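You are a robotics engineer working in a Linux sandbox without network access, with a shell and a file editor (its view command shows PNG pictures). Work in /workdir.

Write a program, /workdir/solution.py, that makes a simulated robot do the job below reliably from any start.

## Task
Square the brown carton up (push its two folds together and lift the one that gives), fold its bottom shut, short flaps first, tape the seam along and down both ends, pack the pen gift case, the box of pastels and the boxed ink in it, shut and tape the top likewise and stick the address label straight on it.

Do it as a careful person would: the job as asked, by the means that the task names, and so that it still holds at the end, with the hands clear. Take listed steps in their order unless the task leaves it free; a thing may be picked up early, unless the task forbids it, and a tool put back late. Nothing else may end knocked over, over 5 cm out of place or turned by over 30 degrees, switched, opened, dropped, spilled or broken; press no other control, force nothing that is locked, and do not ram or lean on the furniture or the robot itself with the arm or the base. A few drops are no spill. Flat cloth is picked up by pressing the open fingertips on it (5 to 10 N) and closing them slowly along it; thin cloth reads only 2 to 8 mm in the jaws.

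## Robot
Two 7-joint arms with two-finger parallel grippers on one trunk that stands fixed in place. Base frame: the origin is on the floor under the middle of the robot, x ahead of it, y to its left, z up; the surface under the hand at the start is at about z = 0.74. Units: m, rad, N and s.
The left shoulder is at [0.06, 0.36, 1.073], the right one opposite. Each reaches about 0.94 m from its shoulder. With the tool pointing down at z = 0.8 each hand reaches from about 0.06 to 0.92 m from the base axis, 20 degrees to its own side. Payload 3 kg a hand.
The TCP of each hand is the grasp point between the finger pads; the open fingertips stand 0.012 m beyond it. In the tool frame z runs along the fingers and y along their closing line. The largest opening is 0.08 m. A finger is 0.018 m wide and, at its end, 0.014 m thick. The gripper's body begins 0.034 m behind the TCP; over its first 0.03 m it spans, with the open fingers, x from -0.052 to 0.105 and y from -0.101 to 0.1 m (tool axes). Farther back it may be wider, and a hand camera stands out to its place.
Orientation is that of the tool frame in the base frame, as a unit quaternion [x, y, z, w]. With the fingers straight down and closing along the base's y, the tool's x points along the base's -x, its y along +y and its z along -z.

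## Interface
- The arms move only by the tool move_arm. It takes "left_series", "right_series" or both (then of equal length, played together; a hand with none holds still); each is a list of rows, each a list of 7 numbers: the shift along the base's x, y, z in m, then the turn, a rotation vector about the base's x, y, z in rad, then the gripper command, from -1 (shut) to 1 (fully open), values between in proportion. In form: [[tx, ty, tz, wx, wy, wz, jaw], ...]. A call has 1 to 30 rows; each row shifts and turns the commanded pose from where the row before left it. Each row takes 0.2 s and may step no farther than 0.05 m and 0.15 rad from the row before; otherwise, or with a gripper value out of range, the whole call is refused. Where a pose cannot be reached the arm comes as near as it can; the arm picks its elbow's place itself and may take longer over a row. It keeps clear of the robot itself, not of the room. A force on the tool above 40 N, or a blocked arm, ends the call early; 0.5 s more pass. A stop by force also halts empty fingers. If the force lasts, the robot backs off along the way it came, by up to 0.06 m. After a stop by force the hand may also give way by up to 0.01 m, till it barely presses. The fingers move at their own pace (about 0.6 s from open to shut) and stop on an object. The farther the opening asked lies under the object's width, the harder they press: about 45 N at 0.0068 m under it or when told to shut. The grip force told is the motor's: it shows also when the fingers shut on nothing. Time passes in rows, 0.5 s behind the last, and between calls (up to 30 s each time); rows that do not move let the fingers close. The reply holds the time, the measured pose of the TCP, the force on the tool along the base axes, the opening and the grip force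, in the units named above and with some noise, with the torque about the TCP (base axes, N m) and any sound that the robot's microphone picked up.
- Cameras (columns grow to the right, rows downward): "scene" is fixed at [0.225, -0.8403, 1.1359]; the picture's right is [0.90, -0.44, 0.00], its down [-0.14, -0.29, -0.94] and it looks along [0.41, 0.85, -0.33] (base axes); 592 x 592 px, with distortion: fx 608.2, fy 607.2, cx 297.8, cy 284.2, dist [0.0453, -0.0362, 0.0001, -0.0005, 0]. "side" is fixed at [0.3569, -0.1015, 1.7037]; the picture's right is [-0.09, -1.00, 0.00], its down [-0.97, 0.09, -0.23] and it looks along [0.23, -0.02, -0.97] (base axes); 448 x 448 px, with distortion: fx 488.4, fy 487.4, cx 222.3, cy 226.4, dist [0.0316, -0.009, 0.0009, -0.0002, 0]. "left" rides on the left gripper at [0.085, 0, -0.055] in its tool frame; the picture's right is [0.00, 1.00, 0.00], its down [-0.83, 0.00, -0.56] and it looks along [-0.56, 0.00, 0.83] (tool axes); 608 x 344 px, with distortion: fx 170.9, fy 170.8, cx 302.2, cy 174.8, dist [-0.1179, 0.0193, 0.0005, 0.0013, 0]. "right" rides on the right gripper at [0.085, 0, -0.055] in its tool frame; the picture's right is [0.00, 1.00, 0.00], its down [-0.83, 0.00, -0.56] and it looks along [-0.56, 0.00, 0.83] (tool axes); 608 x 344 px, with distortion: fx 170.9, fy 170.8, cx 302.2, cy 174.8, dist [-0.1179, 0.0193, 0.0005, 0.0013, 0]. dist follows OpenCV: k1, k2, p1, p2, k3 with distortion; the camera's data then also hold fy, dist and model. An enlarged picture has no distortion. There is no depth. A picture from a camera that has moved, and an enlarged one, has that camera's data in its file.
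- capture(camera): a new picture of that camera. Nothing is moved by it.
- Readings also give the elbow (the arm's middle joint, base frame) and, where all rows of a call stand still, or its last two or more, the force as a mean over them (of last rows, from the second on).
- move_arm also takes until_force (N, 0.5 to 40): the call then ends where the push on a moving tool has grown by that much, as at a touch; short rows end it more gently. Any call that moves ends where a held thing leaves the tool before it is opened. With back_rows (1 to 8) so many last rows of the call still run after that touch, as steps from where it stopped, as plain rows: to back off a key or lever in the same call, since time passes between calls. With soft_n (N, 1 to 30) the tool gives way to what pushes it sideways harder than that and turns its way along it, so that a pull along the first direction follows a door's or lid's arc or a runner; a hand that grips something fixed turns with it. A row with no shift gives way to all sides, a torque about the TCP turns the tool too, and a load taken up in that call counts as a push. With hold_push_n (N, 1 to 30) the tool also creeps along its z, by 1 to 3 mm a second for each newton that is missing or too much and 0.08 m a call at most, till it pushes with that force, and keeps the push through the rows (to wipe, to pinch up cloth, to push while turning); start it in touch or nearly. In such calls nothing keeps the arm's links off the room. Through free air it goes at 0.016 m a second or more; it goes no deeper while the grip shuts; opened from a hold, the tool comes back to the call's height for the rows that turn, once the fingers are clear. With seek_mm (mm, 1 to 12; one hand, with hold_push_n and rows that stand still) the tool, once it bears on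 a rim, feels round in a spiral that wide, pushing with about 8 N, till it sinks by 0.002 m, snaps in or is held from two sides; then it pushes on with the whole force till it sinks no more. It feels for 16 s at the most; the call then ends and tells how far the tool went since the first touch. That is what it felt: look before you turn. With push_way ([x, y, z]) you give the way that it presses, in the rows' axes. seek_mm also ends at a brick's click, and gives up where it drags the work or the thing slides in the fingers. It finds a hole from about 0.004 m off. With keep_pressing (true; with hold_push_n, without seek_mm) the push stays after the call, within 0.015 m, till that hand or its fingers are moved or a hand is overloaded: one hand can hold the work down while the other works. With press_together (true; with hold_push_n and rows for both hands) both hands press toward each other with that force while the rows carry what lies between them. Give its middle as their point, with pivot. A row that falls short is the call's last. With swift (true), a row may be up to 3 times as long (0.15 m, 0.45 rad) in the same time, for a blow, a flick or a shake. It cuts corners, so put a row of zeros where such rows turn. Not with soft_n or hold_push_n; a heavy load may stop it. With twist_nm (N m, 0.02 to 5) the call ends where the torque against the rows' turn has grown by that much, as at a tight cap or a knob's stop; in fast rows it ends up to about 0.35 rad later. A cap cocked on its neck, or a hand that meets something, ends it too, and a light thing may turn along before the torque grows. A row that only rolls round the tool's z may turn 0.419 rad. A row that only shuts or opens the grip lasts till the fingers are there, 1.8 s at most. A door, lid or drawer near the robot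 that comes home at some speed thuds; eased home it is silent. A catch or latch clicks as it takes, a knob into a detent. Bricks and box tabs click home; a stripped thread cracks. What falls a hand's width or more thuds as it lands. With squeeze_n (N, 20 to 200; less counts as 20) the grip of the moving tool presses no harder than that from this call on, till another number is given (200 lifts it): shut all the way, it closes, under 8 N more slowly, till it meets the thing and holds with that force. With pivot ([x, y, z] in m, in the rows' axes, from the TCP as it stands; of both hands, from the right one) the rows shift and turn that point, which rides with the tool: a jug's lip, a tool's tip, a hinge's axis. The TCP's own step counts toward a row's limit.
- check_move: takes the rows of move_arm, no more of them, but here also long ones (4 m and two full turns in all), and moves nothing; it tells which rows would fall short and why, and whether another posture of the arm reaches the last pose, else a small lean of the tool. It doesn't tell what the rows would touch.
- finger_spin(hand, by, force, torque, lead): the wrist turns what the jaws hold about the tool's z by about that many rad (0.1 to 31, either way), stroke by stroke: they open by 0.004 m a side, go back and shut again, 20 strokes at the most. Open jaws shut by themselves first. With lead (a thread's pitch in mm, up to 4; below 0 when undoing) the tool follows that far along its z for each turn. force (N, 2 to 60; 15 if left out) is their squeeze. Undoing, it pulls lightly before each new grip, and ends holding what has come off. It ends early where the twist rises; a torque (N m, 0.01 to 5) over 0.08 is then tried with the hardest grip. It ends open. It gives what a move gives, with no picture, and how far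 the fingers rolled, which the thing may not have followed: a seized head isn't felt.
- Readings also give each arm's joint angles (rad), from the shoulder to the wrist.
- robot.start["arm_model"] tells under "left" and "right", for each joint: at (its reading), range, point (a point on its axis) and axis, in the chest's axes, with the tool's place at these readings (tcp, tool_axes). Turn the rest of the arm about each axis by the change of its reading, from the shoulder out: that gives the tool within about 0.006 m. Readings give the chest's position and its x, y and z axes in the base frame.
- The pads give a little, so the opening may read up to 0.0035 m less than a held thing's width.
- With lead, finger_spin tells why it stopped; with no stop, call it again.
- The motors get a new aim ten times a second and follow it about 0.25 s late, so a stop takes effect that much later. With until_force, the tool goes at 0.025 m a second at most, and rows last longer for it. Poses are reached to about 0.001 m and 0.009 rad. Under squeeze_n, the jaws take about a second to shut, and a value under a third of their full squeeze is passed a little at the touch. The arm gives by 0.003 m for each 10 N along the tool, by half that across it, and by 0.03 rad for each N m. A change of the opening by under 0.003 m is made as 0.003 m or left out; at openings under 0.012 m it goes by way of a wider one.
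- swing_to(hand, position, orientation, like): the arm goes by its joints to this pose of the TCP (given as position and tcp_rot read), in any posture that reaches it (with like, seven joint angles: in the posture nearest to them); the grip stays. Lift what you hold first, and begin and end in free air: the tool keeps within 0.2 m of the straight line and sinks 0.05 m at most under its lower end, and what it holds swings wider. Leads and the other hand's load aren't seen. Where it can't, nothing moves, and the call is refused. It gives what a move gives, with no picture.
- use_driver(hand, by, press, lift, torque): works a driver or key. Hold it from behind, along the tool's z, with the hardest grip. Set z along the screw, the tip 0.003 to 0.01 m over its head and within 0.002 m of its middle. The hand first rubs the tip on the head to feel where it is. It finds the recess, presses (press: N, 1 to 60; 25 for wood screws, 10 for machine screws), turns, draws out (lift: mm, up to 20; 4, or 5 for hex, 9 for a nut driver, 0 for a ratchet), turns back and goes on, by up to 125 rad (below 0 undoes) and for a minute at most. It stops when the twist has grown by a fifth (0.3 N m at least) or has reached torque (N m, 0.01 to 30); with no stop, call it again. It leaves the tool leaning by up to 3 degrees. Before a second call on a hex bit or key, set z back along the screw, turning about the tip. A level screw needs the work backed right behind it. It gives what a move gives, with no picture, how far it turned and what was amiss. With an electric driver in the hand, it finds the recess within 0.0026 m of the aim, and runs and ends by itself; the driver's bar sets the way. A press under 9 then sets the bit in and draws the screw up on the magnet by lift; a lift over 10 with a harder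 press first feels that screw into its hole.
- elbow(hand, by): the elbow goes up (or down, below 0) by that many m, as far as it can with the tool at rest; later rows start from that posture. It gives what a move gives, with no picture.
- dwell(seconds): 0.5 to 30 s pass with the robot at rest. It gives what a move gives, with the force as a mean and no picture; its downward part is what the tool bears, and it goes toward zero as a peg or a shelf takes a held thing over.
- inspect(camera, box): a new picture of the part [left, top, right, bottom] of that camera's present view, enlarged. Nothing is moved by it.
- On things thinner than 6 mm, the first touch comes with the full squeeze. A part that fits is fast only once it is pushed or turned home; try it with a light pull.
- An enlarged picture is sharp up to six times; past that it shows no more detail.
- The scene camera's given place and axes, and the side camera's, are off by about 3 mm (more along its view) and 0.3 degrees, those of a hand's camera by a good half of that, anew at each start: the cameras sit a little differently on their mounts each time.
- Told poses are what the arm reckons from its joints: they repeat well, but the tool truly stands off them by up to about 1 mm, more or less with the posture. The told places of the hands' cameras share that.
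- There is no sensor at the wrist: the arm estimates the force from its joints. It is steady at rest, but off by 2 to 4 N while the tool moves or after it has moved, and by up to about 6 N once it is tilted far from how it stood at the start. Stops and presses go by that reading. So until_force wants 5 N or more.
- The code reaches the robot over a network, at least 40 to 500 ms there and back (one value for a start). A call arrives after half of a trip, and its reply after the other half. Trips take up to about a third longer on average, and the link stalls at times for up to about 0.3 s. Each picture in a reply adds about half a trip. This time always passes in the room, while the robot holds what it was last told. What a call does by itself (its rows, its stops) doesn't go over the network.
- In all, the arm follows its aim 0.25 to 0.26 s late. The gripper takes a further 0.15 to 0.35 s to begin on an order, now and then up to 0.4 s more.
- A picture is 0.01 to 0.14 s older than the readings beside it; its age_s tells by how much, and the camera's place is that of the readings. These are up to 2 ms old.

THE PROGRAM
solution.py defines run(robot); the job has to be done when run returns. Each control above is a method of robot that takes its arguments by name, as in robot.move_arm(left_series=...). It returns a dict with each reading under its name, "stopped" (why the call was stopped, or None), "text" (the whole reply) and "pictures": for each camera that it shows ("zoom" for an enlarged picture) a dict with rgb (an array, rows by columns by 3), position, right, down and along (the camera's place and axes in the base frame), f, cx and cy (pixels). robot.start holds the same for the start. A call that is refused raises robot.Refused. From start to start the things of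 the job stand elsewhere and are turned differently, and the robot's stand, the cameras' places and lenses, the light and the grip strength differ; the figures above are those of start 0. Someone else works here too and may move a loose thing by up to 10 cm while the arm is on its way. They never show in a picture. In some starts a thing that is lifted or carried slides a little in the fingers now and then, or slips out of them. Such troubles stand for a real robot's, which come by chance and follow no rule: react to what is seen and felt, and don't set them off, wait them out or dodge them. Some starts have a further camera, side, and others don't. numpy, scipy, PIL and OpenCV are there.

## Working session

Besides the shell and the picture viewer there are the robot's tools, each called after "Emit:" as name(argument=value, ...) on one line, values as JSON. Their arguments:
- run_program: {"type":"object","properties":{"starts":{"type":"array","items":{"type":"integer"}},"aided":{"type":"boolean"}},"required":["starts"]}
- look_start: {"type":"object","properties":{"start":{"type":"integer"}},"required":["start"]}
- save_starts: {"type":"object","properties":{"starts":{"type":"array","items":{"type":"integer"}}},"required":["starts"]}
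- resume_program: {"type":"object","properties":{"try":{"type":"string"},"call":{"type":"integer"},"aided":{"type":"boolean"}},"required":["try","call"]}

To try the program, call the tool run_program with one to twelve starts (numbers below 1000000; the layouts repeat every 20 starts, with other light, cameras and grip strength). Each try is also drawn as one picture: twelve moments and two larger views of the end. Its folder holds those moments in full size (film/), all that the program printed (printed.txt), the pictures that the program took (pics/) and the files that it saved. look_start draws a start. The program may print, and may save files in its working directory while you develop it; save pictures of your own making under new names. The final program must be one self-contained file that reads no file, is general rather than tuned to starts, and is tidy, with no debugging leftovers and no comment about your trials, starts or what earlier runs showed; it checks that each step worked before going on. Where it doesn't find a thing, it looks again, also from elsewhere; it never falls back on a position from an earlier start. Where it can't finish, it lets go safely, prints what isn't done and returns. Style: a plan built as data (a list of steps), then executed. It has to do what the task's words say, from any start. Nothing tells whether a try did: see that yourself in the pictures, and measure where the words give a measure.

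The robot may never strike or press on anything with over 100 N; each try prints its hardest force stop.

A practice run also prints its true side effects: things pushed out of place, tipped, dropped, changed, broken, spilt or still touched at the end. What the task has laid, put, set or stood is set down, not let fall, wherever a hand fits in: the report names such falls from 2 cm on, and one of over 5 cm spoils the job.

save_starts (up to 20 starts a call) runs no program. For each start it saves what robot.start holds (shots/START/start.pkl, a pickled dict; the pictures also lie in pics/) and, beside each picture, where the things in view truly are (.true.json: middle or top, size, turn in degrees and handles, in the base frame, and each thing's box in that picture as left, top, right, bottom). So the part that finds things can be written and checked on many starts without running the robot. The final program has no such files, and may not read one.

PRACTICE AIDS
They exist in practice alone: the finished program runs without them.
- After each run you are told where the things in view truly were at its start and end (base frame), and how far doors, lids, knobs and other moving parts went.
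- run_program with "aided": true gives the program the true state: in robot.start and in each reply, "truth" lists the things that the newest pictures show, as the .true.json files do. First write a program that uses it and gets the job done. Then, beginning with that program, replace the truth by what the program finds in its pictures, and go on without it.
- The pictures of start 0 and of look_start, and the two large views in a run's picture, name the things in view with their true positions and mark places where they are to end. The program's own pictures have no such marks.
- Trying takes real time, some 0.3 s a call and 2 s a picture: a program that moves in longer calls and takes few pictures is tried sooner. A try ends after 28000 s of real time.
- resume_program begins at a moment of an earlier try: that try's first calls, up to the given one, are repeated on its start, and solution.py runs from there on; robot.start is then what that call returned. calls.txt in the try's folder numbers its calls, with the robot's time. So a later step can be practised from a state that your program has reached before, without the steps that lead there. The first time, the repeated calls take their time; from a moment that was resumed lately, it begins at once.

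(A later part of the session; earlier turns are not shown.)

```bash
cd /workdir && sed -n 330,621p src/g_job.py
```

```text
            self.carton = self.carton._replace(spot=self.working)
        raise Trouble("the carton does not come to its place")

    def fold_short_flaps(self, shape, beyond, seconds):
        """Fold them in beyond the level and hold them there, so that they spring back to it."""
        self.observe(shape)
        body, frame = self.body, self.carton.spot

        def flaps(angles):
            return both(on_short_flap, *[(shape, angle) for angle in angles])

        body.travel(frame, **pair(on_short_flap, shape, -15, 0.08))
        body.move(frame, 0.04, **pair(on_short_flap, shape, -15, 0.05))
        body.lower(frame, **pair(on_short_flap, shape, -12))
        body.move(frame, 0.01, **flaps(range(0, 127, 7)))
        body.move(frame, 0.002, **flaps(np.linspace(130, beyond, 5)), until_force=10)
        body.wait(seconds)
        body.move(frame, 0.015, **both(on_short_flap, *[(shape, angle) for angle in range(135, 70, -12)], (shape, 70, 0.1)))
        require(self.observe(shape.flaps(shape.upper[0], FOLDED), shape), "the short flaps do not stay in")

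    def fold_long_flaps(self, shape):
        self.observe(shape)
        body, frame = self.body, self.carton.spot
        start, away = shape.upper[0] - 15, 0.024 * (shape.upper[0] < 0)
        body.travel(frame, **pair(on_long_flap, shape, start, 0.14, away))
        body.move(frame, 0.03, **pair(on_long_flap, shape, start, 0.05, away))
        body.lower(frame, **pair(on_long_flap, shape, start, 0, away))
        body.move(frame, 0.007, 2.9, **both(on_long_flap, *[(shape, angle) for angle in range(start, 91, 5)]))
        body.wait(8)
        body.move(frame, 0.015, **both(on_long_flap, *[(shape, angle) for angle in range(80, 29, -10)], (shape, 20, 0.06), (shape, 0, 0.08)))
        require(self.observe(shape.flaps(AJAR, FOLDED), shape) and min(self.carton.long) > 25, "the long flaps do not stay in")

    def splay_long_flaps(self):
        """Bend them outward, so that a hand can reach into the carton."""
        self.observe(UPRIGHT)
        body, frame = self.body, self.carton.spot

        def flaps(angles):
            return both(on_long_flap, *[(UPRIGHT, angle, 0, 0, True) for angle in angles])

        body.travel(frame, **pair(on_long_flap, UPRIGHT, 14, 0.08, 0, True))
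        body.move(frame, 0.04, **pair(on_long_flap, UPRIGHT, 14, 0.04, 0, True))
        body.lower(frame, **pair(on_long_flap, UPRIGHT, 14, 0, 0, True))
        body.move(frame, 0.008, **flaps(np.linspace(8, -132, 20)))
        body.wait(3)
        body.move(frame, 0.012, **flaps(np.linspace(-122, -30, 6)))
        require(self.observe(UPRIGHT.flaps(SPLAYED, 0), UPRIGHT), "the long flaps do not stay out")

    # ---- taping

    def take_gun(self):
        body = self.body
        spot = self.hover(GUN, "right", on_gun(), self.find(GUN, "right").spot)
        body.move(spot, right=on_gun(0.04))
        body.lower(spot, right=on_gun())
        require(0.018 < body.grip("right", 0.0, squeeze_n=GUN_SQUEEZE) < 0.027, "the gun's handle is not in the fingers")
        self.gun_spots.setdefault("home", spot)
        body.move(spot, 0.006, right=on_gun(0.02, 0.0))
        body.move(spot, 0.015, right=on_gun(0.1, 0.0))
        body.move(BASE, 0.02, right=carrying_gun(spot))

    def lay_gun_down(self, where):
        body, spot = self.body, self.gun_spots[where]
        body.move(BASE, 0.02, 4.6, right=carrying_gun(spot))
        body.move(spot, 0.02, right=[on_gun(0.1, 0.0), on_gun(0.012, 0.0)])
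        body.move(spot, 0.003, right=on_gun(-0.008, 0.0), until_force=6)
        body.grip("right", on_gun().width)
        body.shift("right", 0.08 * Z)
        self.room.loose[GUN] = Thing(spot)
        body.swing("down")

    def put_gun_back(self):
        def at_home():
            home, lies = self.gun_spots["home"], self.find(GUN, "right").spot
            return lies.distance(home) < 0.025 and abs(nearest(lies.yaw - home.yaw, 0)) < 8

        if not self.body.holds("right"):
            if at_home():
                return
            self.take_gun()
        self.lay_gun_down("home")
        require(at_home(), "the gun is not in its place")

    def is_taped(self, shape):
        self.observe(shape.flaps(90, 90))
        views = self.eyes.views
        for place in OVER_ENDS:
            shown = tape_shows(views, self.carton)
            if shown.any() and not shown.all():
                views = views + self.eyes.look_from(self.carton.spot, pair(over_end, shape, *place))
        return tape_shows(views, self.carton).all()

    def tape(self, shape, where):
        """Tape the seam and both ends, and lay the gun down there."""
        if self.body.holds("right"):
            self.lay_gun_down(where)
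        if not self.is_taped(shape):
            self.observe(shape.flaps(AJAR, FOLDED))
            self.take_gun()
            Strip(self.body, self.carton).lay()
            self.lay_gun_down(where)
            require(self.is_taped(shape), "the tape does not lie along the seam and down both ends")

    # ---- packing

    def take_good(self, name):
        body, room = self.body, self.room
        good = self.find(name)
        if room.grasp(name, good, self.carton.spot)[1] < 0:
            way, hold = room.parking(name, placed(self.carton.spot, working_sweep().low), self.carton.spot)
            self.slide([hold], [self.hover(name, hold.hand, hold.pose, way[0]), *way[1:]])
            room.loose[name] = good._replace(spot=way[-1])
            good = self.find(name)
        pose = on_good(name, good.size)
        spot = self.hover(name, "left", pose, room.grasp(name, good, self.carton.spot)[0])
        body.move(spot, left=shifted(pose, 0.025 * Z))
        body.lower(spot, left=pose)
        require(abs(vec(*good.size[1:]) - body.grip("left", 0.0, squeeze_n=20)).min() < 0.008, f"the {name} is not in the fingers")
        self.taken_from = spot.pose(pose)
        body.shift("left", 0.03 * Z, 0.01)

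    def put_in(self, name):
        body, frame, pose = self.body, self.carton.spot, in_carton(name)
        body.travel(frame, LOW_TRAVEL, 0.02, left=pose)
        body.move(frame, 0.015, left=[shifted(pose, 0.1 * Z), shifted(pose, 0.03 * Z)])
        body.move(frame, 0.005, left=pose, until_force=8)
        require(body.holds("left"), f"the {name} has left the fingers")
        body.grip("left", body.opening("left") + 0.007)
        body.shift("left", 0.03 * Z, 0.008)

    def pack(self, name):
        def inside(views):
            return filled(views, self.carton.spot.world(MOUTH), PACKED_COLOUR[name]) > 0.02

        if not self.body.holds("left"):
            self.observe(UPRIGHT.flaps(SPLAYED, 0))
            self.room.loose[CARTON] = Thing(self.carton.spot)
            if not (self.taken_from and inside(self.eyes.views)):
                self.take_good(name)
        if self.body.holds("left"):
            self.put_in(name)
        self.eyes.search(f"{name} in the carton", inside, self.carton.spot, AROUND)
        del self.room.loose[name]
        self.taken_from = None

    # ---- labelling

    def make_room_for_label(self):
        """Push the carton away from the robot, if the left wrist would come too near the right shoulder."""
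        self.observe(SEALED)
        body, frame, sweep = self.body, self.carton.spot, Sweep(LAYING + LEAVING, faces=[SEALED.faces()])
        push = max(LABEL_PUSHES, key=lambda by: min(self.room.margin_at(sweep, frame.moved(-by)), MARGIN))
        if push:
            body.travel_alone(frame, "right", at_near_end(0.012), LOW_TRAVEL)
            body.move(frame, right=at_near_end(0.012, 0.045))
            body.lower(frame, right=at_near_end(0.012))
            body.move(frame, 0.005, right=[at_near_end(-push)] * 3 + [at_near_end(0.012 - push)])
            self.carton = self.carton._replace(spot=frame.moved(-push))

    def label_on_feeder(self, views):
        return find_label(views, FEEDER[2], lambda point: Spot(*point, 0).distance(self.room.label) < 0.13)

    def take_label(self):
        body, frame = self.body, self.eyes.search("label", self.label_on_feeder, self.room.label, CLOSE, ("left",))
        body.travel(frame, LOW_TRAVEL, left=at_feeder(-0.11, 0.12, 0.04))
        body.move(frame, left=[at_feeder(-0.11, 0.12, 0.04), at_feeder(-0.1, 0.011, 0.04)])
        body.lower(frame, left=at_feeder(-0.053, 0.011, 0.04))
        body.grip("left", 0.024)
        body.move(frame, 0.004, left=at_feeder(-0.053, 0.021, 0.024))
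        body.grip("left", 0.0, squeeze_n=200)
        body.move(frame, 0.004, left=[at_feeder(-0.05, 0.028), at_feeder(-0.043, 0.065)])
        body.move(frame, 0.008, left=at_feeder(-0.05, 0.13))

    def lay_label(self):
        body, frame = self.body, self.carton.spot
        body.travel(frame, LOW_TRAVEL, 0.02, left=LAYING[0])
        body.move(frame, 0.015, left=LAYING[0])
        body.move(frame, 0.004, left=LAYING)
        body.grip("left", 0.008)
        body.move(frame, 0.004, left=LEAVING)
        body.move(frame, 0.015, left=laying_label(0.06, 0.14, 90, 0.008))

    def label_on_carton(self, views):
        return find_label(views, 2 * SHUT_END, lambda point: Spot(*point, 0).distance(self.carton.spot) < 0.08, PAPER_ON_CARD)

    def stick_label(self):
        self.observe(SEALED)
        if not self.label_on_carton(self.eyes.views):
            self.take_label()
            self.lay_label()
        self.eyes.search("label on the carton", self.label_on_carton, self.carton.spot, AROUND)

    def press_label(self):
        body, carton = self.body, self.carton.spot
        label = self.eyes.search("label on the carton", self.label_on_carton, carton, AROUND)
        frame = label._replace(yaw=nearest(label.yaw, carton.yaw, 180))
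        body.travel_alone(frame, "left", dabbing(0, 0.03))
        for along in (0, -0.022, -0.044, 0.022, 0.044):
            body.move(frame, 0.04, left=dabbing(along, 0.008))
            require(body.move(frame, 0.004, left=dabbing(along, -0.012), until_force=8), "the fingers do not meet the label")
            body.move(frame, left=dabbing(along, 0.008))
        require(abs(frame.yaw - carton.yaw) < 8, "the label is askew")
        require((abs(carton.local(frame.world(label_faces(0)))) < (HALF_L, HALF_W, 1)).all(), "the label stands over an edge")

    # ---- ending, and troubles

    def stand_clear(self):
        self.body.travel(BASE, **PARKED)

    def back_off(self):
        """After a trouble, draw the empty hands back and raise both."""
        body = self.body
        body.settle()
        empty = [hand for hand in HANDS if not (body.holds(hand) and body.aimed(hand).p[2] > 0.06)]
        for hand in empty:
            if body.aim[hand].width < 0.01:
                body.grip(hand, min(body.opening(hand) + 0.02, 0.08))
        try:
            body.move(BASE, 0.01, **{hand: shifted(body.aimed(hand), -0.04 * (hand in empty) * body.aim[hand].R[:, 2]) for hand in HANDS})
        except Trouble:
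            body.move(BASE, 0.01, **{hand: shifted(body.aimed(hand), vec(0.03, -0.03 * side, 0.02)) for hand, side in SIDES.items()})
        if body.holds("right") and body.aim["right"].R[2, 2] > -0.5:
            Strip(body, self.carton).withdraw()
        body.rise()

    def let_go(self):
        """Put back what the hands hold, and leave them clear."""
        body = self.body
        if body.holds("left") and self.taken_from:
            pose = BASE.inside(self.taken_from)._replace(width=0.0)
            body.travel(BASE, left=pose)
            body.move(BASE, 0.02, left=shifted(pose, 0.03 * Z))
            body.move(BASE, 0.005, left=pose, until_force=6)
            body.grip("left", self.taken_from.width)
        if body.holds("right"):
            self.lay_gun_down("home")
        self.stand_clear()


Step = namedtuple("Step", "says do arguments", defaults=((),))
PLAN = [
    Step("look over the table", Job.survey),
    Step("make room", Job.make_room),
    Step("square the carton up", Job.square_up),
    Step("stand it bottom up", Job.quarter_turn, (STAND_UP,)),
    Step("bring it in line", Job.bring_in_line, (BOTTOM_UP,)),
    Step("fold the bottom's short flaps", Job.fold_short_flaps, (BOTTOM_UP, 160, 0.5)),
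    Step("fold the bottom's long flaps", Job.fold_long_flaps, (BOTTOM_UP.flaps(0, FOLDED),)),
    Step("tape the bottom", Job.tape, (BOTTOM_UP, "aside")),
    Step("tip the carton on its end", Job.quarter_turn, (TIP_OVER,)),
    Step("set it upright", Job.quarter_turn, (SET_UPRIGHT,)),
    Step("bring it in line again", Job.bring_in_line, (UPRIGHT,)),
    Step("open the top wide", Job.splay_long_flaps),
    *(Step(f"pack the {name}", Job.pack, (name,)) for name in GOODS),
    Step("fold the top's short flaps", Job.fold_short_flaps, (UPRIGHT.flaps(SPLAYED, 0), 146, 12)),
    Step("fold the top's long flaps", Job.fold_long_flaps, (UPRIGHT.flaps(SPLAYED, FOLDED),)),
    Step("tape the top", Job.tape, (UPRIGHT, "home")),
    Step("put the gun back", Job.put_gun_back),
    Step("make room for the labelling", Job.make_room_for_label),
    Step("stick the label on", Job.stick_label),
    Step("press the label down", Job.press_label),
    Step("take the hands away", Job.stand_clear),
]
ATTEMPTS = 5


def attempt(robot, says, action, *arguments):
    """True if the action went through; else its trouble is printed."""
    try:
        action(*arguments)
    except (Trouble, robot.Refused) as trouble:
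        print(f"{says}: {trouble}")
        return False
    return True


def perform(robot, job, step):
    for _ in range(ATTEMPTS):
        if attempt(robot, step.says, step.do, job, *step.arguments):
            return True
        attempt(robot, "back off", job.back_off)
    return False


def run(robot):
    job = Job(robot)
    for index, step in enumerate(PLAN):
        if not perform(robot, job, step):
            attempt(robot, "let go", job.let_go)
            print("Not done:", "; ".join(later.says for later in PLAN[index:]))
            return
    print("Done.")
```

```bash
cd /workdir && cat src/c_motion.py
```

```text
# ---------------------------------------------------------------- motion

BASE = Spot(0, 0, 0)
TRAVEL, LOW_TRAVEL = 0.34, 0.26             # heights of a hand on its way
SIDES = {"left": -1, "right": 1}
PARKED = {"left": Pose(vec(0.42, 0.25, TRAVEL), down(160), 0.08), "right": Pose(vec(0.42, -0.56, TRAVEL), down(200), 0.08)}
MIDDLE_BEARING = {"left": 90, "right": 225}  # of the camera, in the wrist's range
# The hands point down or at each other. They change over in one place; of each posture, the tool's axes and the joints (rad) there.
CHANGING_PLACE = {"left": vec(0.48, -0.05, TRAVEL), "right": vec(0.48, -0.49, TRAVEL)}
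POSTURES = {"down": {"left": (down(140), [0.65, 0.11, 0.13, 1.91, -0.02, 1.13, 0.09]),
                     "right": (down(220), [-0.14, -0.34, -0.15, 2.4, -0.06, 1.07, -0.95])},
            "level": {"left": (tool(-Y, Z), [0.42, 0.1, 0.1, 2.35, 1.96, 1.22, 0.64]),
                      "right": (tool(Y, Z), [-0.36, 0.29, -0.41, 2.05, 1.06, 2.16, 0.61])}}
HAND_BALLS = np.array([*[(0, y, -0.055, 0.021) for y in np.linspace(-0.083, 0.083, 8)],
                       *[(0, y, -0.088, 0.028) for y in np.linspace(-0.076, 0.076, 6)],
                       (-0.04, 0, -0.068, 0.02), (0.055, 0, -0.07, 0.02), (0.093, 0, -0.072, 0.023),
                       (0, 0, -0.145, 0.047), (0, 0, -0.185, 0.052), (0, 0, -0.22, 0.052), (0, 0, -0.258, 0.056)])


def hand_balls(pose):
    """The hand as balls: x, y, z and radius."""
    fingers = [(0, side * (pose.width / 2 + 0.8 * r), z, r) for side in (-1, 1) for z, r in ((0.004, 0.009), (-0.011, 0.011), (-0.027, 0.014))]
    balls = np.vstack([fingers, HAND_BALLS])
    return np.c_[balls[:, :3] @ pose.R.T + pose.p, balls[:, 3]]


def wrists(hand, spot, poses):
    """Where the forearm ends in each of these poses."""
    fingers = np.array([pose.R[:, 2] for pose in poses]) @ spot.R.T
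    behind = spot.world([pose.p for pose in poses]) - 0.21 * fingers
    aside = np.cross(fingers, np.cross(SHOULDER[hand] - behind, fingers))
    return behind + 0.088 * aside / np.linalg.norm(aside, axis=1, keepdims=True)


def reach_margin(hand, spot, poses):
    """How far these poses are from stretching the arm, or from folding it up fully."""
    span = np.linalg.norm(wrists(hand, spot, poses) - SHOULDER[hand], axis=1)
    return min(0.718 - span.max(), span.min() - 0.2)


def shoulder_room(balls):
    """The least distance between balls and the right arm's shoulder and column."""
    away = balls[:, :3] - SHOULDER["right"]
    gaps = np.minimum(np.linalg.norm(away, axis=1) - SHOULDER_RADIUS, np.linalg.norm(away[:, :2], axis=1) - COLUMN_RADIUS)
    return (gaps - balls[:, 3]).min()


def raised(hand, pose, height):
    """A pose of the base frame at that height, drawn toward the shoulder as far as the arm's length demands."""
    pose, shoulder = pose._replace(p=np.r_[pose.p[:2], height]), np.r_[SHOULDER[hand][:2], height]
    nearer = (shifted(pose, share * (shoulder - pose.p)) for share in np.arange(0, 0.4, 0.01))
    return next((near for near in nearer if reach_margin(hand, BASE, [near]) > 0.015), pose)


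def pair(pose_of, *case):
    """The poses of both hands, from a function of a hand's side."""
    return {hand: pose_of(side, *case) for hand, side in SIDES.items()}


def both(pose_of, *cases):
    """The ways of both hands, through each of these cases."""
    return {hand: [pose_of(side, *case) for case in cases] for hand, side in SIDES.items()}


def rotation_between(start, end):
    return Rotation.from_matrix(end @ start.T).as_rotvec()


class Body:
    """The robot, moved by hand poses that are given in a frame on the table."""

    def __init__(self, robot):
        self.robot, self.readings = robot, robot.start
        self.aim = {hand: self.pose(hand) for hand in HANDS}
        self.posture = "down"
        self.heard = ""
        self.moves = 0

    def call(self, control, **arguments):
        reply = getattr(self.robot, control)(**arguments)
        self.heard += str(reply.get("heard") or "")
        if "left_position" in reply:
            self.readings = reply
            self.moves += 1
        return reply

    def pose(self, hand):
        R = Rotation.from_quat(self.readings[hand + "_tcp_rot"]).as_matrix()
        return Pose(vec(*self.readings[hand + "_position"]), R, self.opening(hand))

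    def opening(self, hand):
        return float(self.readings[hand + "_opening"])

    def force(self, hand, frame=BASE):
        return vec(*self.readings[hand + "_contact_force"]) @ frame.R

    def aimed(self, hand, frame=BASE):
        return frame.inside(self.aim[hand])

    def settle(self):
        """Take the poses that the hands have as their aims."""
        self.aim = {hand: self.pose(hand)._replace(width=aim.width) for hand, aim in self.aim.items()}

    def rows(self, ways, step, swing):
        """Cut the ways into rows of move_arm, each with the poses that it leads to."""
        now, rows = dict(self.aim), []
        for leg in range(max(map(len, ways.values()))):
            goals = {hand: Pose(*(old if new is None else new for old, new in zip(now[hand], way[min(leg, len(way) - 1)])))
                     for hand, way in ways.items()}
            changes = {hand: np.r_[goal.p - now[hand].p, rotation_between(now[hand].R, goal.R)] for hand, goal in goals.items()}
            count = int(max(max(np.linalg.norm(c[:3]) / step, np.degrees(np.linalg.norm(c[3:])) / swing) for c in changes.values()) + 0.999)
            for _ in range(max(count, 1)):
                row = {hand: change / max(count, 1) for hand, change in changes.items()}
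                now = {**now, **{hand: Pose(now[hand].p + part[:3], Rotation.from_rotvec(part[3:]).as_matrix() @ now[hand].R, goals[hand].width)
                                 for hand, part in row.items()}}
                rows.append(({hand: [*part.tolist(), min(float(now[hand].width) / 0.04 - 1, 1.0)] for hand, part in row.items()}, now))
        return rows

    def move(self, frame, step=0.03, swing=7, left=None, right=None, jolted=False, **options):
        """Move through one pose or a list of them. True if a touch that was asked for ended the move.

        A slow move goes on after one jolt, such as that of card which slips under a hand.
        """
        ways = {hand: [frame.pose(pose) for pose in (way if isinstance(way, list) else [way])]
                for hand, way in zip(HANDS, (left, right)) if way is not None}
        rows = self.rows(ways, step, swing)
        for first in range(0, len(rows), 30):
            part = rows[first:first + 30]
            reply = self.call("move_arm", **{hand + "_series": [row[hand] for row, _ in part] for hand in ways}, **options)
            self.aim = part[-1][1]
            short = [line for line in reply["text"].splitlines() if "out of reach" in line]
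            if short or reply["stopped"]:
                self.settle()
                if short:
                    raise OutOfReach(short[0])
                jolt = re.search(r"row (\d+).*passed its limit", reply["stopped"])
                if jolt and step <= 0.01 and not jolted and "until_force" not in options:
                    rest = {hand: [BASE.inside(poses[hand]) for _, poses in rows[first + int(jolt[1]) - 1:]] for hand in HANDS}
                    return self.move(BASE, step, swing, **rest, jolted=True, **options)
                require("as much as was asked" in reply["stopped"], reply["stopped"])
                return True
        return False

    def shift(self, hand, by, step=0.03, **options):
        return self.move(BASE, step, **{hand: shifted(self.aimed(hand), by)}, **options)

    def grip(self, hand, width, **options):
        """Open or shut the fingers; gives the opening."""
        self.move(BASE, **{hand: [self.aimed(hand)._replace(width=width)] * (7 if width == 0 else 4)}, **options)
        return self.opening(hand)

    def holds(self, hand):
        return self.aim[hand].width == 0 and self.opening(hand) > 0.012

    def lower(self, frame, step=0.008, **poses):
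        """Go to poses that should be free."""
        if self.move(frame, step, **poses, until_force=10):
            raise Trouble("something is in the fingers' way")

    def reach_under(self, frame, way):
        """Move the left hand; the right elbow gives way where it has to."""
        for _ in range(3):
            try:
                return self.move(frame, left=way)
            except OutOfReach:
                self.call("elbow", hand="right", by=-0.04)
        return self.move(frame, left=way)

    def wait(self, seconds):
        self.call("dwell", seconds=seconds)

    def rise(self, height=TRAVEL):
        self.settle()
        low = {hand: self.aimed(hand) for hand in HANDS if self.aimed(hand).p[2] < height - 0.02}
        if low:
            self.move(BASE, 0.04, **{hand: [shifted(pose, max(0.15 - pose.p[2], 0) * Z), raised(hand, pose, height)] for hand, pose in low.items()})

    def travel(self, frame, height=TRAVEL, step=0.045, **goals):
        """Bring hands that point more or less down up, round by the way the wrists allow, and over their goals."""
        self.rise(height)
        self.take_posture("down")
        starts, goals = {hand: self.aimed(hand) for hand in HANDS}, {hand: BASE.inside(frame.pose(goal)) for hand, goal in goals.items()}
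        ends = {hand: raised(hand, goals[hand], max(height, goals[hand].p[2])).p if hand in goals else starts[hand].p for hand in HANDS}
        closing = np.linalg.norm(ends["left"] - ends["right"]) < min(0.36, np.linalg.norm(starts["left"].p - starts["right"].p))
        crowded = np.linalg.norm(starts["left"].p - starts["right"].p) < 0.3
        ways = {}
        for hand, goal in goals.items():
            start = starts[hand]
            first, last = (nearest(bearing(pose.R[:, 0]), MIDDLE_BEARING[hand]) for pose in (start, goal))
            halfway = down((first + last) / 2) if abs(last - first) > 90 else Rotation.from_matrix([start.R, goal.R]).mean().as_matrix()
            shares = (0, 0, 1) if closing else (1, 1, 1) if crowded else (0.5, 1, 1)
            ways[hand] = [Pose(start.p + shares[0] * (ends[hand] - start.p), start.R, goal.width)] if crowded and not closing else []
            ways[hand] += [Pose(start.p + share * (ends[hand] - start.p), R, goal.width) for share, R in zip(shares, (halfway, goal.R, goal.R))]
        self.move(BASE, step, 8.4, **ways)

    def travel_alone(self, frame, hand, goal, height=TRAVEL):
        """Bring one hand over its goal, and the other out of its way."""
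        self.travel(BASE, height, **{**PARKED, hand: BASE.inside(frame.pose(goal))})

    def take_posture(self, posture):
        if posture != self.posture:
            self.swing(posture)

    def swing(self, posture):
        """Bring both arms into a posture by their joints, however they have wound up."""
        places = {hand: Pose(CHANGING_PLACE[hand], R, 0.08) for hand, (R, _) in POSTURES[self.posture].items()}
        if self.posture == "down":
            self.travel(BASE, **places)
        else:
            self.move(BASE, 0.04, **places)
        self.posture = posture
        for hand, (R, joints) in POSTURES[posture].items():
            self.call("swing_to", hand=hand, position=BASE.world(CHANGING_PLACE[hand]).tolist(),
                      orientation=Rotation.from_matrix(R).as_quat().tolist(), like=joints)
        self.settle()
```

```bash
cd /workdir && cat src/a_base.py
```

```text
"""Square up a flat carton, fold and tape its bottom, pack it, tape its top and label it.

The job is a list of steps (PLAN, at the end of this file). Each step looks with the hand
cameras, fits a model of the thing to its outline, moves, and checks what came of it.
Lengths are in metres and angles in degrees unless a name says otherwise.
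"""
import re
from collections import namedtuple
from itertools import permutations, product

import cv2
import numpy as np
from scipy.spatial.transform import Rotation

# ---------------------------------------------------------------- sizes

TABLE = 0.74                                # height of the table top
BOARD = 0.0032                              # thickness of the card
LENGTH, WIDTH, FLAP = 0.21, 0.14, 0.07      # of the carton, inside
HALF_L, HALF_W = LENGTH / 2 + BOARD, WIDTH / 2 + BOARD
LONG_HINGE, SHORT_HINGE = 0.048, 0.0445     # from the carton's middle to the flaps' creases
SHUT_END, OPEN_END = LONG_HINGE + BOARD / 2, LONG_HINGE + FLAP
FLAT_HALF = (LENGTH + WIDTH) / 2
GOODS = {"pen case": (0.155, 0.042, 0.026), "pastels": (0.092, 0.052, 0.024), "ink": (0.048, 0.048, 0.052)}
FEEDER = (0.118, 0.12, 0.075)
LABEL = (0.114, 0.076)
LEAFLET = (0.193, 0.42, 0.265)              # it leans back from its foot
FLAT, CARTON, GUN = "flat carton", "carton", "tape gun"
HANDS = ("left", "right")
SHOULDER = {"left": np.array([0.06, 0.36, 1.073]), "right": np.array([0.06, -0.36, 1.073])}
SHOULDER_RADIUS, COLUMN_RADIUS = 0.13, 0.072  # of a shoulder's housing, and of the column under it
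WRIST_RADIUS = 0.077
X, Y, Z = np.eye(3)


class Trouble(Exception):
    """A step did not do what it should."""


class OutOfReach(Trouble):
    """An arm has stopped short of its pose."""


def require(holds, trouble):
    if not holds:
        raise Trouble(trouble)


# ---------------------------------------------------------------- geometry

Pose = namedtuple("Pose", "p R width", defaults=(None, None))  # of a hand; None keeps the value


def vec(*values):
    return np.array(values, float)


def cos(angle):
    return np.cos(np.radians(angle))


def sin(angle):
    return np.sin(np.radians(angle))


def bearing(way):
    return np.degrees(np.arctan2(way[1], way[0]))


def nearest(angle, reference, period=360):
    """The equivalent of an angle that lies nearest to the reference."""
    return angle + period * round((reference - angle) / period)


def turn(axis, angle):
    return Rotation.from_rotvec(axis * np.radians(angle)).as_matrix()


def tool(fingers, camera):
    """The tool's axes from the way the fingers point and the side the camera is on."""
    return np.stack([camera, np.cross(fingers, camera), fingers], 1)


def down(camera_bearing):
    return tool(-Z, vec(cos(camera_bearing), sin(camera_bearing), 0))


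def touching(point, R, offset, width=None):
    """The pose that brings a point of the hand (offset, tool axes) to a point in space."""
    return Pose(point - R @ vec(*offset), R, width)


def shifted(pose, shift):
    return pose._replace(p=pose.p + shift)


class Spot(namedtuple("Spot", "x y yaw")):
    """A frame on the table top. Things and hand poses are described in such frames."""

    @property
    def R(self):
        return turn(Z, self.yaw)

    def world(self, points):
        return np.asarray(points) @ self.R.T + (self.x, self.y, TABLE)

    def local(self, points):
        return (np.asarray(points) - (self.x, self.y, TABLE)) @ self.R

    def pose(self, pose):
        return Pose(self.world(pose.p), None if pose.R is None else self.R @ pose.R, pose.width)

    def inside(self, pose):
        return Pose(self.local(pose.p), self.R.T @ pose.R, pose.width)

    def moved(self, along=0.0, across=0.0, yaw=0.0):
        return Spot(*self.world([along, across, 0])[:2], self.yaw + yaw)

    def toward(self, other, share):
        return Spot(*(np.array(self) + share * (np.array(other) - np.array(self))))

    def distance(self, other):
        return np.hypot(self.x - other.x, self.y - other.y)


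def quad(corner, side_a, side_b):
    return np.array([corner, corner + side_a, corner + side_a + side_b, corner + side_b])


def block(low, high):
    """The faces of a box with these opposite corners."""
    low, sides = vec(*low), np.diag(vec(*high) - vec(*low))
    return np.array([quad(low + far * sides[i], sides[i - 1], sides[i - 2]) for i in range(3) for far in (0, 1)])


def standing(size):
    return block((-size[0] / 2, -size[1] / 2, 0), (size[0] / 2, size[1] / 2, size[2]))


def disc(middle, radius):
    rim = [vec(*middle) + radius * vec(cos(a), sin(a), 0) for a in np.arange(0, 361, 22.5)]
    return np.array([[vec(*middle), *rim[i:i + 3]] for i in range(0, 16, 2)])


def carton_faces(upper, lower, skew=90):
    """The carton's outer faces about its middle, length along x.

    upper and lower give the flaps' angles (0 open, 90 shut) on the walls at -y, +y, -x and +x.
    """
    across, outward = vec(cos(skew), sin(skew), 0), vec(sin(skew), -cos(skew), 0)
    walls = [(-WIDTH / 2 * across, -Y, X * LENGTH, LONG_HINGE), (WIDTH / 2 * across, Y, X * LENGTH, LONG_HINGE),
             (-LENGTH / 2 * X, -outward, across * WIDTH, SHORT_HINGE), (LENGTH / 2 * X, outward, across * WIDTH, SHORT_HINGE)]
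    faces = []
    for (middle, out, side, hinge), *angles in zip(walls, upper, lower):
        whole = side * (1 + 2 * BOARD / np.linalg.norm(side))
        faces.append(quad(middle + BOARD * out - whole / 2 - LONG_HINGE * Z, whole, 2 * LONG_HINGE * Z))
        for end, angle in zip((Z, -Z), angles):
            crease = middle + hinge * end + BOARD / 2 * (out + cos(angle) * out + sin(angle) * end)
            faces.append(quad(crease - side / 2, side, FLAP * (cos(angle) * end - sin(angle) * out)))
    return np.array(faces)


def depth(faces):
    return -faces[..., 2].min()


def resting(faces):
    return faces + depth(faces) * Z


OPEN, SHUT = (0, 0, 0, 0), (90, 90, 90, 90)
SPLAYED, FOLDED, AJAR = -80, 87, 45         # flaps bent out, short ones bent in, long ones bent in
MOUTH = block((0.008 - LENGTH / 2, 0.008 - WIDTH / 2, 0), (LENGTH / 2 - 0.008, WIDTH / 2 - 0.008, 2 * SHUT_END))[-1:]
FLAT_FACES = block((-FLAT_HALF - 0.001, -OPEN_END, 0.001), (FLAT_HALF + 0.001, OPEN_END, 0.008))


class Shape(namedtuple("Shape", "attitude upper lower skew", defaults=(90,))):
    """How the carton stands (a rotation vector), the angles of its flaps and the angle between its walls."""

    def centred(self, skew=90):
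        return carton_faces(self.upper, self.lower, skew) @ Rotation.from_rotvec(self.attitude, degrees=True).as_matrix().T

    def faces(self, skew=90):
        return resting(self.centred(skew))

    @property
    def middle(self):
        return depth(self.centred())

    def flaps(self, long, short):
        return self._replace(upper=(long, long, short, short))


LYING = Shape((90, 0, 0), OPEN, OPEN)
RISING = [LYING._replace(skew=skew) for skew in (1, 15, 45, 80)]
BOTTOM_UP = Shape((0, 0, 0), OPEN, OPEN)
ON_END = Shape((0, 90, 0), SHUT, OPEN)
UPRIGHT = Shape((0, 0, 0), OPEN, SHUT)
SEALED = Shape((0, 0, 0), SHUT, SHUT)

# The tape gun, in a frame on its handle: x toward the roller, y toward the blade.
GUN_HEIGHT = 0.029                          # of the handle's axis when the gun lies on the table
GUN_ROLLER = vec(0.234, -0.039, 0)
GUN_GRIP = Pose(vec(0.06, 0, 0), turn(Y, -14) @ tool(-Z, -X))
GUN_HANDLE = ((-0.056, -0.011, 0.017), (0.071, 0.011, 0.044))
GUN_HUB = vec(0.1305, 0.026, 0.0535)
GUN_BLUE = np.concatenate([block(*GUN_HANDLE), disc(GUN_HUB, 0.037)])
GUN_BALLS = np.array([*[(x, 0, 0, 0.018) for x in np.linspace(-0.042, 0.07, 5)], (0.13, 0.026, 0, 0.056),
                      (0.19, -0.005, 0, 0.028), (0.234, -0.039, 0.012, 0.015), (0.234, -0.039, -0.012, 0.015)])
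```

```bash
cd /workdir && cat src/d_find.py
```

```text
# ---------------------------------------------------------------- finding things

class Table(namedtuple("Table", "front left right")):
    """Where the table top's edges lie."""

    def supports(self, point, inset=0.035):
        return self.front + inset < point[0] < self.front + 0.6 - inset and self.right + inset < point[1] < self.left - inset


Thing = namedtuple("Thing", "spot size", defaults=(None,))
Carton = namedtuple("Carton", "spot shape skew long")
CLEAR = 0.5                                 # a fit with a lower score has found nothing


def best_of(fits, score=lambda found: found.score):
    found = max(fits, key=score, default=None)
    return found if found and score(found) > CLEAR else None


def symmetry(thing):
    """The least turn that leaves a thing as it was."""
    return 360 if thing.size is None else 90 if thing.size[0] == thing.size[1] else 180


def area(patch):
    return len(patch) * TopView.CELL ** 2


def find_table(views):
    patches = TopView(views, 0).patches(TABLE_GREEN, close=5, thin=7)
    if not patches or area(patches[0]) < 0.1:
        return None
    points = np.vstack([patch for patch in patches if area(patch) > 0.2 * area(patches[0])])

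    def extent(axis, least):
        values, counts = np.unique(points[:, axis].round(4), return_counts=True)
        return values[counts * TopView.CELL > least][[0, -1]]

    return Table(extent(0, 0.25)[0], *extent(1, 0.12)[::-1])


def find_flat(views, table):
    """The flat carton; its x runs from the fold that the upper layer's slots are nearer to."""
    patches = [patch for patch in TopView(views, 0.008).patches(BROWN, close=5, thin=15) if area(patch) > 0.04 and table.supports(patch.mean(0), 0)]
    guesses = [Spot(*patch.mean(0), bearing(np.linalg.eigh(np.cov(patch.T))[1][:, 1])) for patch in patches]
    found = best_of(fit(views, lambda: FLAT_FACES, BROWN, guess.moved(yaw=yaw)) for guess in guesses for yaw in (-12, 0, 12))
    if found is None:
        return None

    def slot_darkness(spot):
        grid = np.array([[(x, y, 0.009) for y in (*np.linspace(-0.11, -0.06, 12), *np.linspace(0.06, 0.11, 12))] for x in np.arange(-0.05, -0.019, 0.001)])
        lines = [sample(view.colours[..., 2], view.project(spot.world(grid))).mean(1) for view in views]
        return sum(np.median(line) - line.min() for line in lines)

    return Thing(max(found.spot, found.spot.moved(yaw=180), key=slot_darkness))


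def find_leaflet(views, table, flat):
    """The middle of the leaflet's foot; it leans back along its x."""
    top, middle = TopView(views, 0), (table.left + table.right) / 2
    green, edge = top.mask(TABLE_GREEN), []
    for column in np.flatnonzero(abs(top.YS - middle) < 0.13):
        local = flat.local(np.c_[top.XS, np.full((len(top.XS), 2), top.YS[column])])
        free = (green[:, column] > 0) | ((abs(local[:, 0]) < FLAT_HALF + 0.012) & (abs(local[:, 1]) < OPEN_END + 0.012))
        covered = np.convolve(~free & (top.XS > table.front + 0.2), np.ones(25), "valid") > 23
        if covered.any():
            edge.append((top.XS[covered.argmax() + 1], top.YS[column] - middle))
    if len(edge) < 40:
        return None
    x, y = np.array(edge).T
    slope = np.median((x[25:] - x[:-25]) / (y[25:] - y[:-25]))
    return Spot(np.median(x - slope * y), middle, -np.degrees(np.arctan(slope)))


def label_faces(height):
    return quad(vec(-LABEL[0] / 2, -LABEL[1] / 2, height), LABEL[0] * X, LABEL[1] * Y)[None]


def find_label(views, height, where, colour=PAPER):
    """The label at this height, among the places that a test allows; its x points away from the robot."""
    patches = [patch for view in views for patch in TopView([view], height).patches(colour, thin=3)
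               if np.allclose(rectangle(patch)[1], LABEL, atol=0.03) and where(patch.mean(0))]
    found = best_of(fit(views, lambda: label_faces(height), colour, rectangle(patch)[0], reaches=(6, 4, 3, 2)) for patch in patches)
    return found and found.spot._replace(yaw=nearest(found.spot.yaw, 0, 180))


def filled(views, faces, colour):
    """The share of a model's picture that has the colour."""
    inside = [view.mask(colour)[(view.silhouette(faces) > 0) & (view.valid > 0)] for view in views]
    return np.concatenate(inside).mean() if sum(map(len, inside)) else 0.0


def spots_over(patch, size):
    """Where a box may stand that shows this patch. A sheen may have taken the colour from any side of it."""
    spots = []
    for yaw in (0, 30, 60) if size[0] == size[1] else (0, 90):
        frame = rectangle(patch)[0].moved(yaw=yaw)
        points = frame.local(np.c_[patch, patch[:, 0]])[:, :2]
        low, high = points.min(0) + vec(*size[:2]) / 2, points.max(0) - vec(*size[:2]) / 2
        choices = [[(a + b) / 2] if abs(a - b) < 0.012 else [a, b] for a, b in zip(low, high)]
        spots += [frame.moved(*place) for place in product(*choices)]
    return spots


def find_good(views, name, where):
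    """A good among the places that a test allows, from the view that shows it best: on its base, or else on its side."""
    colour, (length, width, height) = GOODS_COLOUR[name], GOODS[name]
    patches = [(view, patch) for view in views for patch in TopView([view], 0.7 * height).patches(colour, close=7, thin=3)
               if 0.12 < area(patch) / (length * width) < 4.5 and where(patch.mean(0))]

    def fitted(view, faces, guess):
        found = fit([view], lambda: faces, colour, guess, reaches=(8, 6, 4, 3, 2))
        seen = found.spot.world(faces)
        return found._replace(score=found.score * sample(view.valid, view.project(seen)).mean() * min(1.0, filled([view], seen, colour) / 0.25))

    for size, least in (((length, width, height), CLEAR), ((length, *sorted((width, height))), 0.75)):
        found = best_of(fitted(view, standing(size), guess) for view, patch in patches for guess in spots_over(patch, size))
        if found and found.score > least:
            return Thing(found.spot, size)
    return None


def find_gun(views, table):
    """The gun, lying on its side: a long blue handle with a round blue hub near one end."""
    patches = [patch for patch in TopView(views, 0.05).patches(BLUE, thin=3) if area(patch) > 0.001 and table.supports(patch.mean(0), 0)]
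    guesses = []
    for handle, hub in product(patches, repeat=2):
        way = hub.mean(0) - handle.mean(0)
        if 0.08 < np.linalg.norm(way) < 0.16 and rectangle(hub)[1][1] > 0.055:
            spot = rectangle(handle)[0]
            guesses.append(Spot(*hub.mean(0), nearest(spot.yaw, bearing(way), 180)).moved(*-GUN_HUB[:2]))
    found = best_of(fit(views, lambda: GUN_BLUE, BLUE, guess, reaches=(8, 5, 3, 2, 2)) for guess in guesses)
    return found and Thing(found.spot)


def find_carton(views, shapes, near):
    """The squared carton, in the one of these shapes that fits best, with its skew and its long flaps' angles."""
    def fitted(shape, spot):
        def faces(skew, *long):
            return shape._replace(upper=(*long, *shape.upper[2:])).faces(skew)

        found = fit(views, faces, BROWN, spot, (shape.skew, *shape.upper[:2]))
        return found.score, Carton(found.spot, shape, found.extra[0], found.extra[1:])

    def elsewhere():
        for shape in shapes:
            spots = [Spot(*patch.mean(0), near.yaw) for patch in TopView(views, shape.middle).patches(BROWN, close=7, thin=9)]
            for spot, yaw in product([spot for spot in spots if spot.distance(near) < 0.2][:1], range(-75, 91, 15)):
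                yield fitted(shape, fitted(shape, spot.moved(yaw=yaw))[1].spot)

    def score(candidate):
        return candidate[0]

    found = best_of((fitted(shape, near) for shape in shapes), score)
    if not found or found[1].spot.distance(near) > 0.02 or score(found) < 0.65:
        found = best_of(filter(None, [found, *elsewhere()]), score)
    return found and found[1]


def tape_shows(views, carton):
    """For each stretch of the seam and for both ends, whether it is more orange than the card beside it.

    The tape shines, so a stretch need only show in one view.
    """
    top = (carton.shape.middle + SHUT_END) * Z
    lines = [*np.linspace(top - 0.1 * X, top + 0.1 * X, 32).reshape(8, 4, 3), *(top + end * HALF_L * X - np.linspace(0.01 * Z, 0.035 * Z, 4) for end in (-1, 1))]
    grid = carton.spot.world(np.array(lines)[:, :, None] + np.outer([7, -7, 12, -12, 40, -40, 50, -50], Y / 1000))
    shown = np.zeros(len(lines), bool)
    for view in views:
        tints, along = sample((view.colours @ ORANGE.contrast).astype("f4"), view.project(grid)), carton.spot.local(view.position)[0]
        facing = np.r_[[True] * 8, along < -0.17, along > 0.17] & sample(view.valid, view.project(grid)).all((1, 2))
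        shown |= facing & ((tints[..., :4] - tints[..., 4:]).mean(2).min(1) > 0.07)
    return shown


# Where the left hand stands to look: ahead of a spot, to the left of it, how it turns its camera
# to face the spot and how high. The right hand mirrors that.
WIDE = [(0, 0.25, 0, TRAVEL), (0.16, 0.27, 0, TRAVEL), (-0.06, 0.3, 25, 0.42), (0.12, 0.27, 180, TRAVEL), (0, 0.19, -35, TRAVEL)]
AROUND = [(0, 0.16, 90, 0.37), (-0.06, 0.16, 40, TRAVEL), (-0.13, 0.2, 30, 0.4)]
CLOSE = [(-0.1, 0, 0, LOW_TRAVEL), (-0.07, 0.09, 50, LOW_TRAVEL), (0, 0.13, 90, LOW_TRAVEL), (-0.14, 0.04, 10, TRAVEL),
         (-0.1, -0.08, -35, LOW_TRAVEL), (0.08, 0.04, 160, TRAVEL)]
OPPOSITE = [(-0.05, 0.2, 0, TRAVEL), (0.05, 0.2, 180, TRAVEL)]


class Eyes:
    """The hands' cameras, and what has been learnt about them."""

    def __init__(self, body):
        self.body = body
        self.table_colour = dict.fromkeys(HANDS)
        self.offset = {hand: np.zeros(3) for hand in HANDS}
        self.last, self.views = None, []

    def view(self, hand):
        hidden = np.vstack([hand_balls(self.body.pose(other)) for other in HANDS])
        view = View(self.body.call("capture", camera=hand)["pictures"][hand], self.table_colour[hand], hidden)
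        view.position += self.body.pose(hand).R @ self.offset[hand]
        self.table_colour[hand] = view.table_colour
        return view

    def look(self, spot, station, hands=HANDS):
        """The views from a station, taken anew unless the hands are still there."""
        ahead, aside, turned, height = station
        if not (self.last and self.last[:3] == (self.body.moves, station, hands) and self.last[3].distance(spot) < 0.04):
            poses = {hand: Pose(vec(spot.x + ahead, spot.y - SIDES[hand] * aside, height), down(180 + SIDES[hand] * turned), 0.08) for hand in hands}
            self.body.travel(BASE, height, **{**PARKED, **poses})
            self.views = [self.view(hand) for hand in hands]
            self.last = (self.body.moves, station, hands, spot)
        return self.views

    def look_from(self, frame, poses):
        self.body.travel(frame, **poses)
        self.body.move(frame, 0.04, **poses)
        return [self.view(hand) for hand in poses]

    def search(self, what, finder, spot, stations, hands=HANDS):
        """Look from one station after another till the finder has its thing."""
        for station in stations:
            found = finder(self.look(spot, station, hands))
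            if found:
                return found
        raise Trouble(f"the {what} is not to be seen")

    def calibrate(self, flat):
        """A camera's offset shows with opposite signs when it sees the flat carton from opposite sides."""
        first, second = ([fit([view], lambda: FLAT_FACES, BROWN, flat) for view in self.look(flat, station)] for station in OPPOSITE)
        for hand, a, b in zip(HANDS, first, second):
            offset = (a.spot.world([0, 0, 0]) - b.spot.world([0, 0, 0])) / 2
            if min(a.score, b.score) > CLEAR and np.linalg.norm(offset) < 0.008:
                self.offset[hand] += offset @ self.body.pose(hand).R
```

```bash
cd /workdir && cat tmp/t9.py; echo ------; cat tmp/t16.py; echo -----; cat dev/go
```

```text
import sys,pickle,time; sys.path.insert(0,'/workdir/dev'); import mk; S=mk.load(); globals().update({k:v for k,v in S.__dict__.items() if k[0]!='_'})
sc=pickle.load(open('/workdir/tmp/scenes.pkl','rb'))
SQ,WK=squaring_sweep(),working_sweep()
def room(c):
    r=Room(Table(*c['tb']),Spot(*c['lf']),Spot(*c['lab']))
    r.loose={n:Thing(Spot(*g),GOODS[n]) for n,g in c['goods'].items()}; r.loose[GUN]=Thing(Spot(*c['gun'])); r.loose[FLAT]=Thing(Spot(*c['fl'])); return r
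if __name__=='__main__':
  for s,c in sc.items():
    r=room(c); t=time.time(); o=f"{s:2d} f{c['tb'][0]:.2f} l{c['tb'][1]:.2f} L{c['lf'][0]-c['tb'][0]:.2f}"
    wk=r.working_spot(WK); sq=r.squaring_spot(SQ,wk); way=r.drag_way(Spot(*c['fl']),sq.moved(FLAT_HALF))
    for sw,sp in((SQ,sq),(WK,wk)): o+=f" | {sp.x:.2f} {sp.y:.2f} {sp.yaw} m{r.margin_at(sw,sp)*1000:.0f}"
    o+=f" (fix{[int(1000*clearance(placed(wk,WK.balls),[f])) for f in r.fixed]} reach{WK.reach(wk)*1000:.0f})"
    if len(sys.argv)>1:
        busy=np.vstack([placed(sq,SQ.low),placed(wk,WK.low)]+[placed(p,FLAT_BALLS) for p in way])
        for n,w,h in r.clearing(busy,wk):
            o+=f" {n[:3]}({(w[-1].x-w[0].x)*100:.0f},{(w[-1].y-w[0].y)*100:.0f},{w[-1].yaw-w[0].yaw:.0f})"; r.loose[n]=r.loose[n]._replace(spot=w[-1])
        o+=' G'+' '.join(f"{r.room_of(n,r.loose[n],busy,wk)*1000:.0f}" for n in(GUN,*GOODS))
    print(o,f'{time.time()-t:.1f}s')
------
"""a good moved by up to 10 cm: does the planner find a way?"""
exec(open('/workdir/tmp/t9.py').read().split("if __name__")[0])
from multiprocessing import Pool
def case(i):
    rng=np.random.default_rng(i); c=sc[i%20]; r=room(c); name=list(GOODS)[rng.integers(3)]; th=r.loose[name]
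    pts=face_balls(standing(th.size),0.01)
    for _ in range(200):
        a,d=rng.uniform(0,360),rng.uniform(0.04,0.1); sp=Spot(th.spot.x+d*cos(a),th.spot.y+d*sin(a),th.spot.yaw+rng.uniform(-15,15))
        if r.table.supports(sp,0.03) and clearance(placed(sp,pts),r.besides(name))>0.002: break
    r.loose[name]=th._replace(spot=sp); t=time.time()
    wk=r.working_spot(WK); sq=r.squaring_spot(SQ,wk); way=r.drag_way(Spot(*c['fl']),sq.moved(FLAT_HALF))
    busy=np.vstack([placed(sq,SQ.low),placed(wk,WK.low)]+[placed(p,FLAT_BALLS) for p in way]); o=''; worst=1
    for n,w,h in r.clearing(busy,wk):
        hr=hand_room(h.hand,h.pose,w,r.besides(n)); worst=min(worst,hr)
        o+=f" {n[:3]}({(w[-1].x-w[0].x)*100:.0f},{(w[-1].y-w[0].y)*100:.0f},{w[-1].yaw-w[0].yaw:.0f} {'pinch' if h.pinch else 'press'}{np.degrees(np.arccos(-h.pose.R[2,2])):.0f} r{1000*hr:.0f})"; r.loose[n]=r.loose[n]._replace(spot=w[-1])
    G=[r.room_of(n,r.loose[n],busy,wk) for n in GOODS]
    return min(worst,*G),time.time()-t,f"{i} {name[:3]}{o} G"+' '.join(f'{1000*g:.0f}' for g in G)
if __name__=='__main__':
    res=Pool().map(case,range(int(sys.argv[1])),1)
    for w,t,o in res:
        if w<0.002: print(o,f'{t:.0f}s')
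    print(sum(w<0 for w,_,_ in res),'bad; time',np.percentile([t for _,t,_ in res],[50,90,100]).round())
-----
#!/usr/bin/env python3
# go [plain] | go [from=RUN:STEP] [last=N] [stop=1] [snap=1]
import sys,glob,pickle
sys.path.insert(0,'/workdir/dev'); import mk
o=dict(a.split('=') if '=' in a else (a,1) for a in sys.argv[1:])
src=mk.source()
if 'plain' not in o:
    res=None
    if 'from' in o:
        r,s=o['from'].split(':'); d=glob.glob(f'/workdir/runs/{r}*')[0]; res=f'{d}/state{int(s):02d}.pkl'
        f=open(d+'/calls.pkl','rb')
        while True:
            k,n,x=pickle.load(f)
            if k=='step' and x[0]==int(s): print('resume',d.split('/')[-1],'call',n,x); break
    src+=open('/workdir/dev/hook.py').read()+f"\nRESUME={res!r}; LAST={int(o.get('last',99))}; STOP_AT_TROUBLE={int(o.get('stop',0))}; SNAP={int(o.get('snap',0))}; AS={int(o.get('as',0))}\n"
if 'exp' in o: src+=f"AT={int(o.get('at',0))}\n"+open(o['exp']).read()
compile(src,'solution.py','exec'); open('/workdir/solution.py','w').write(src)
```

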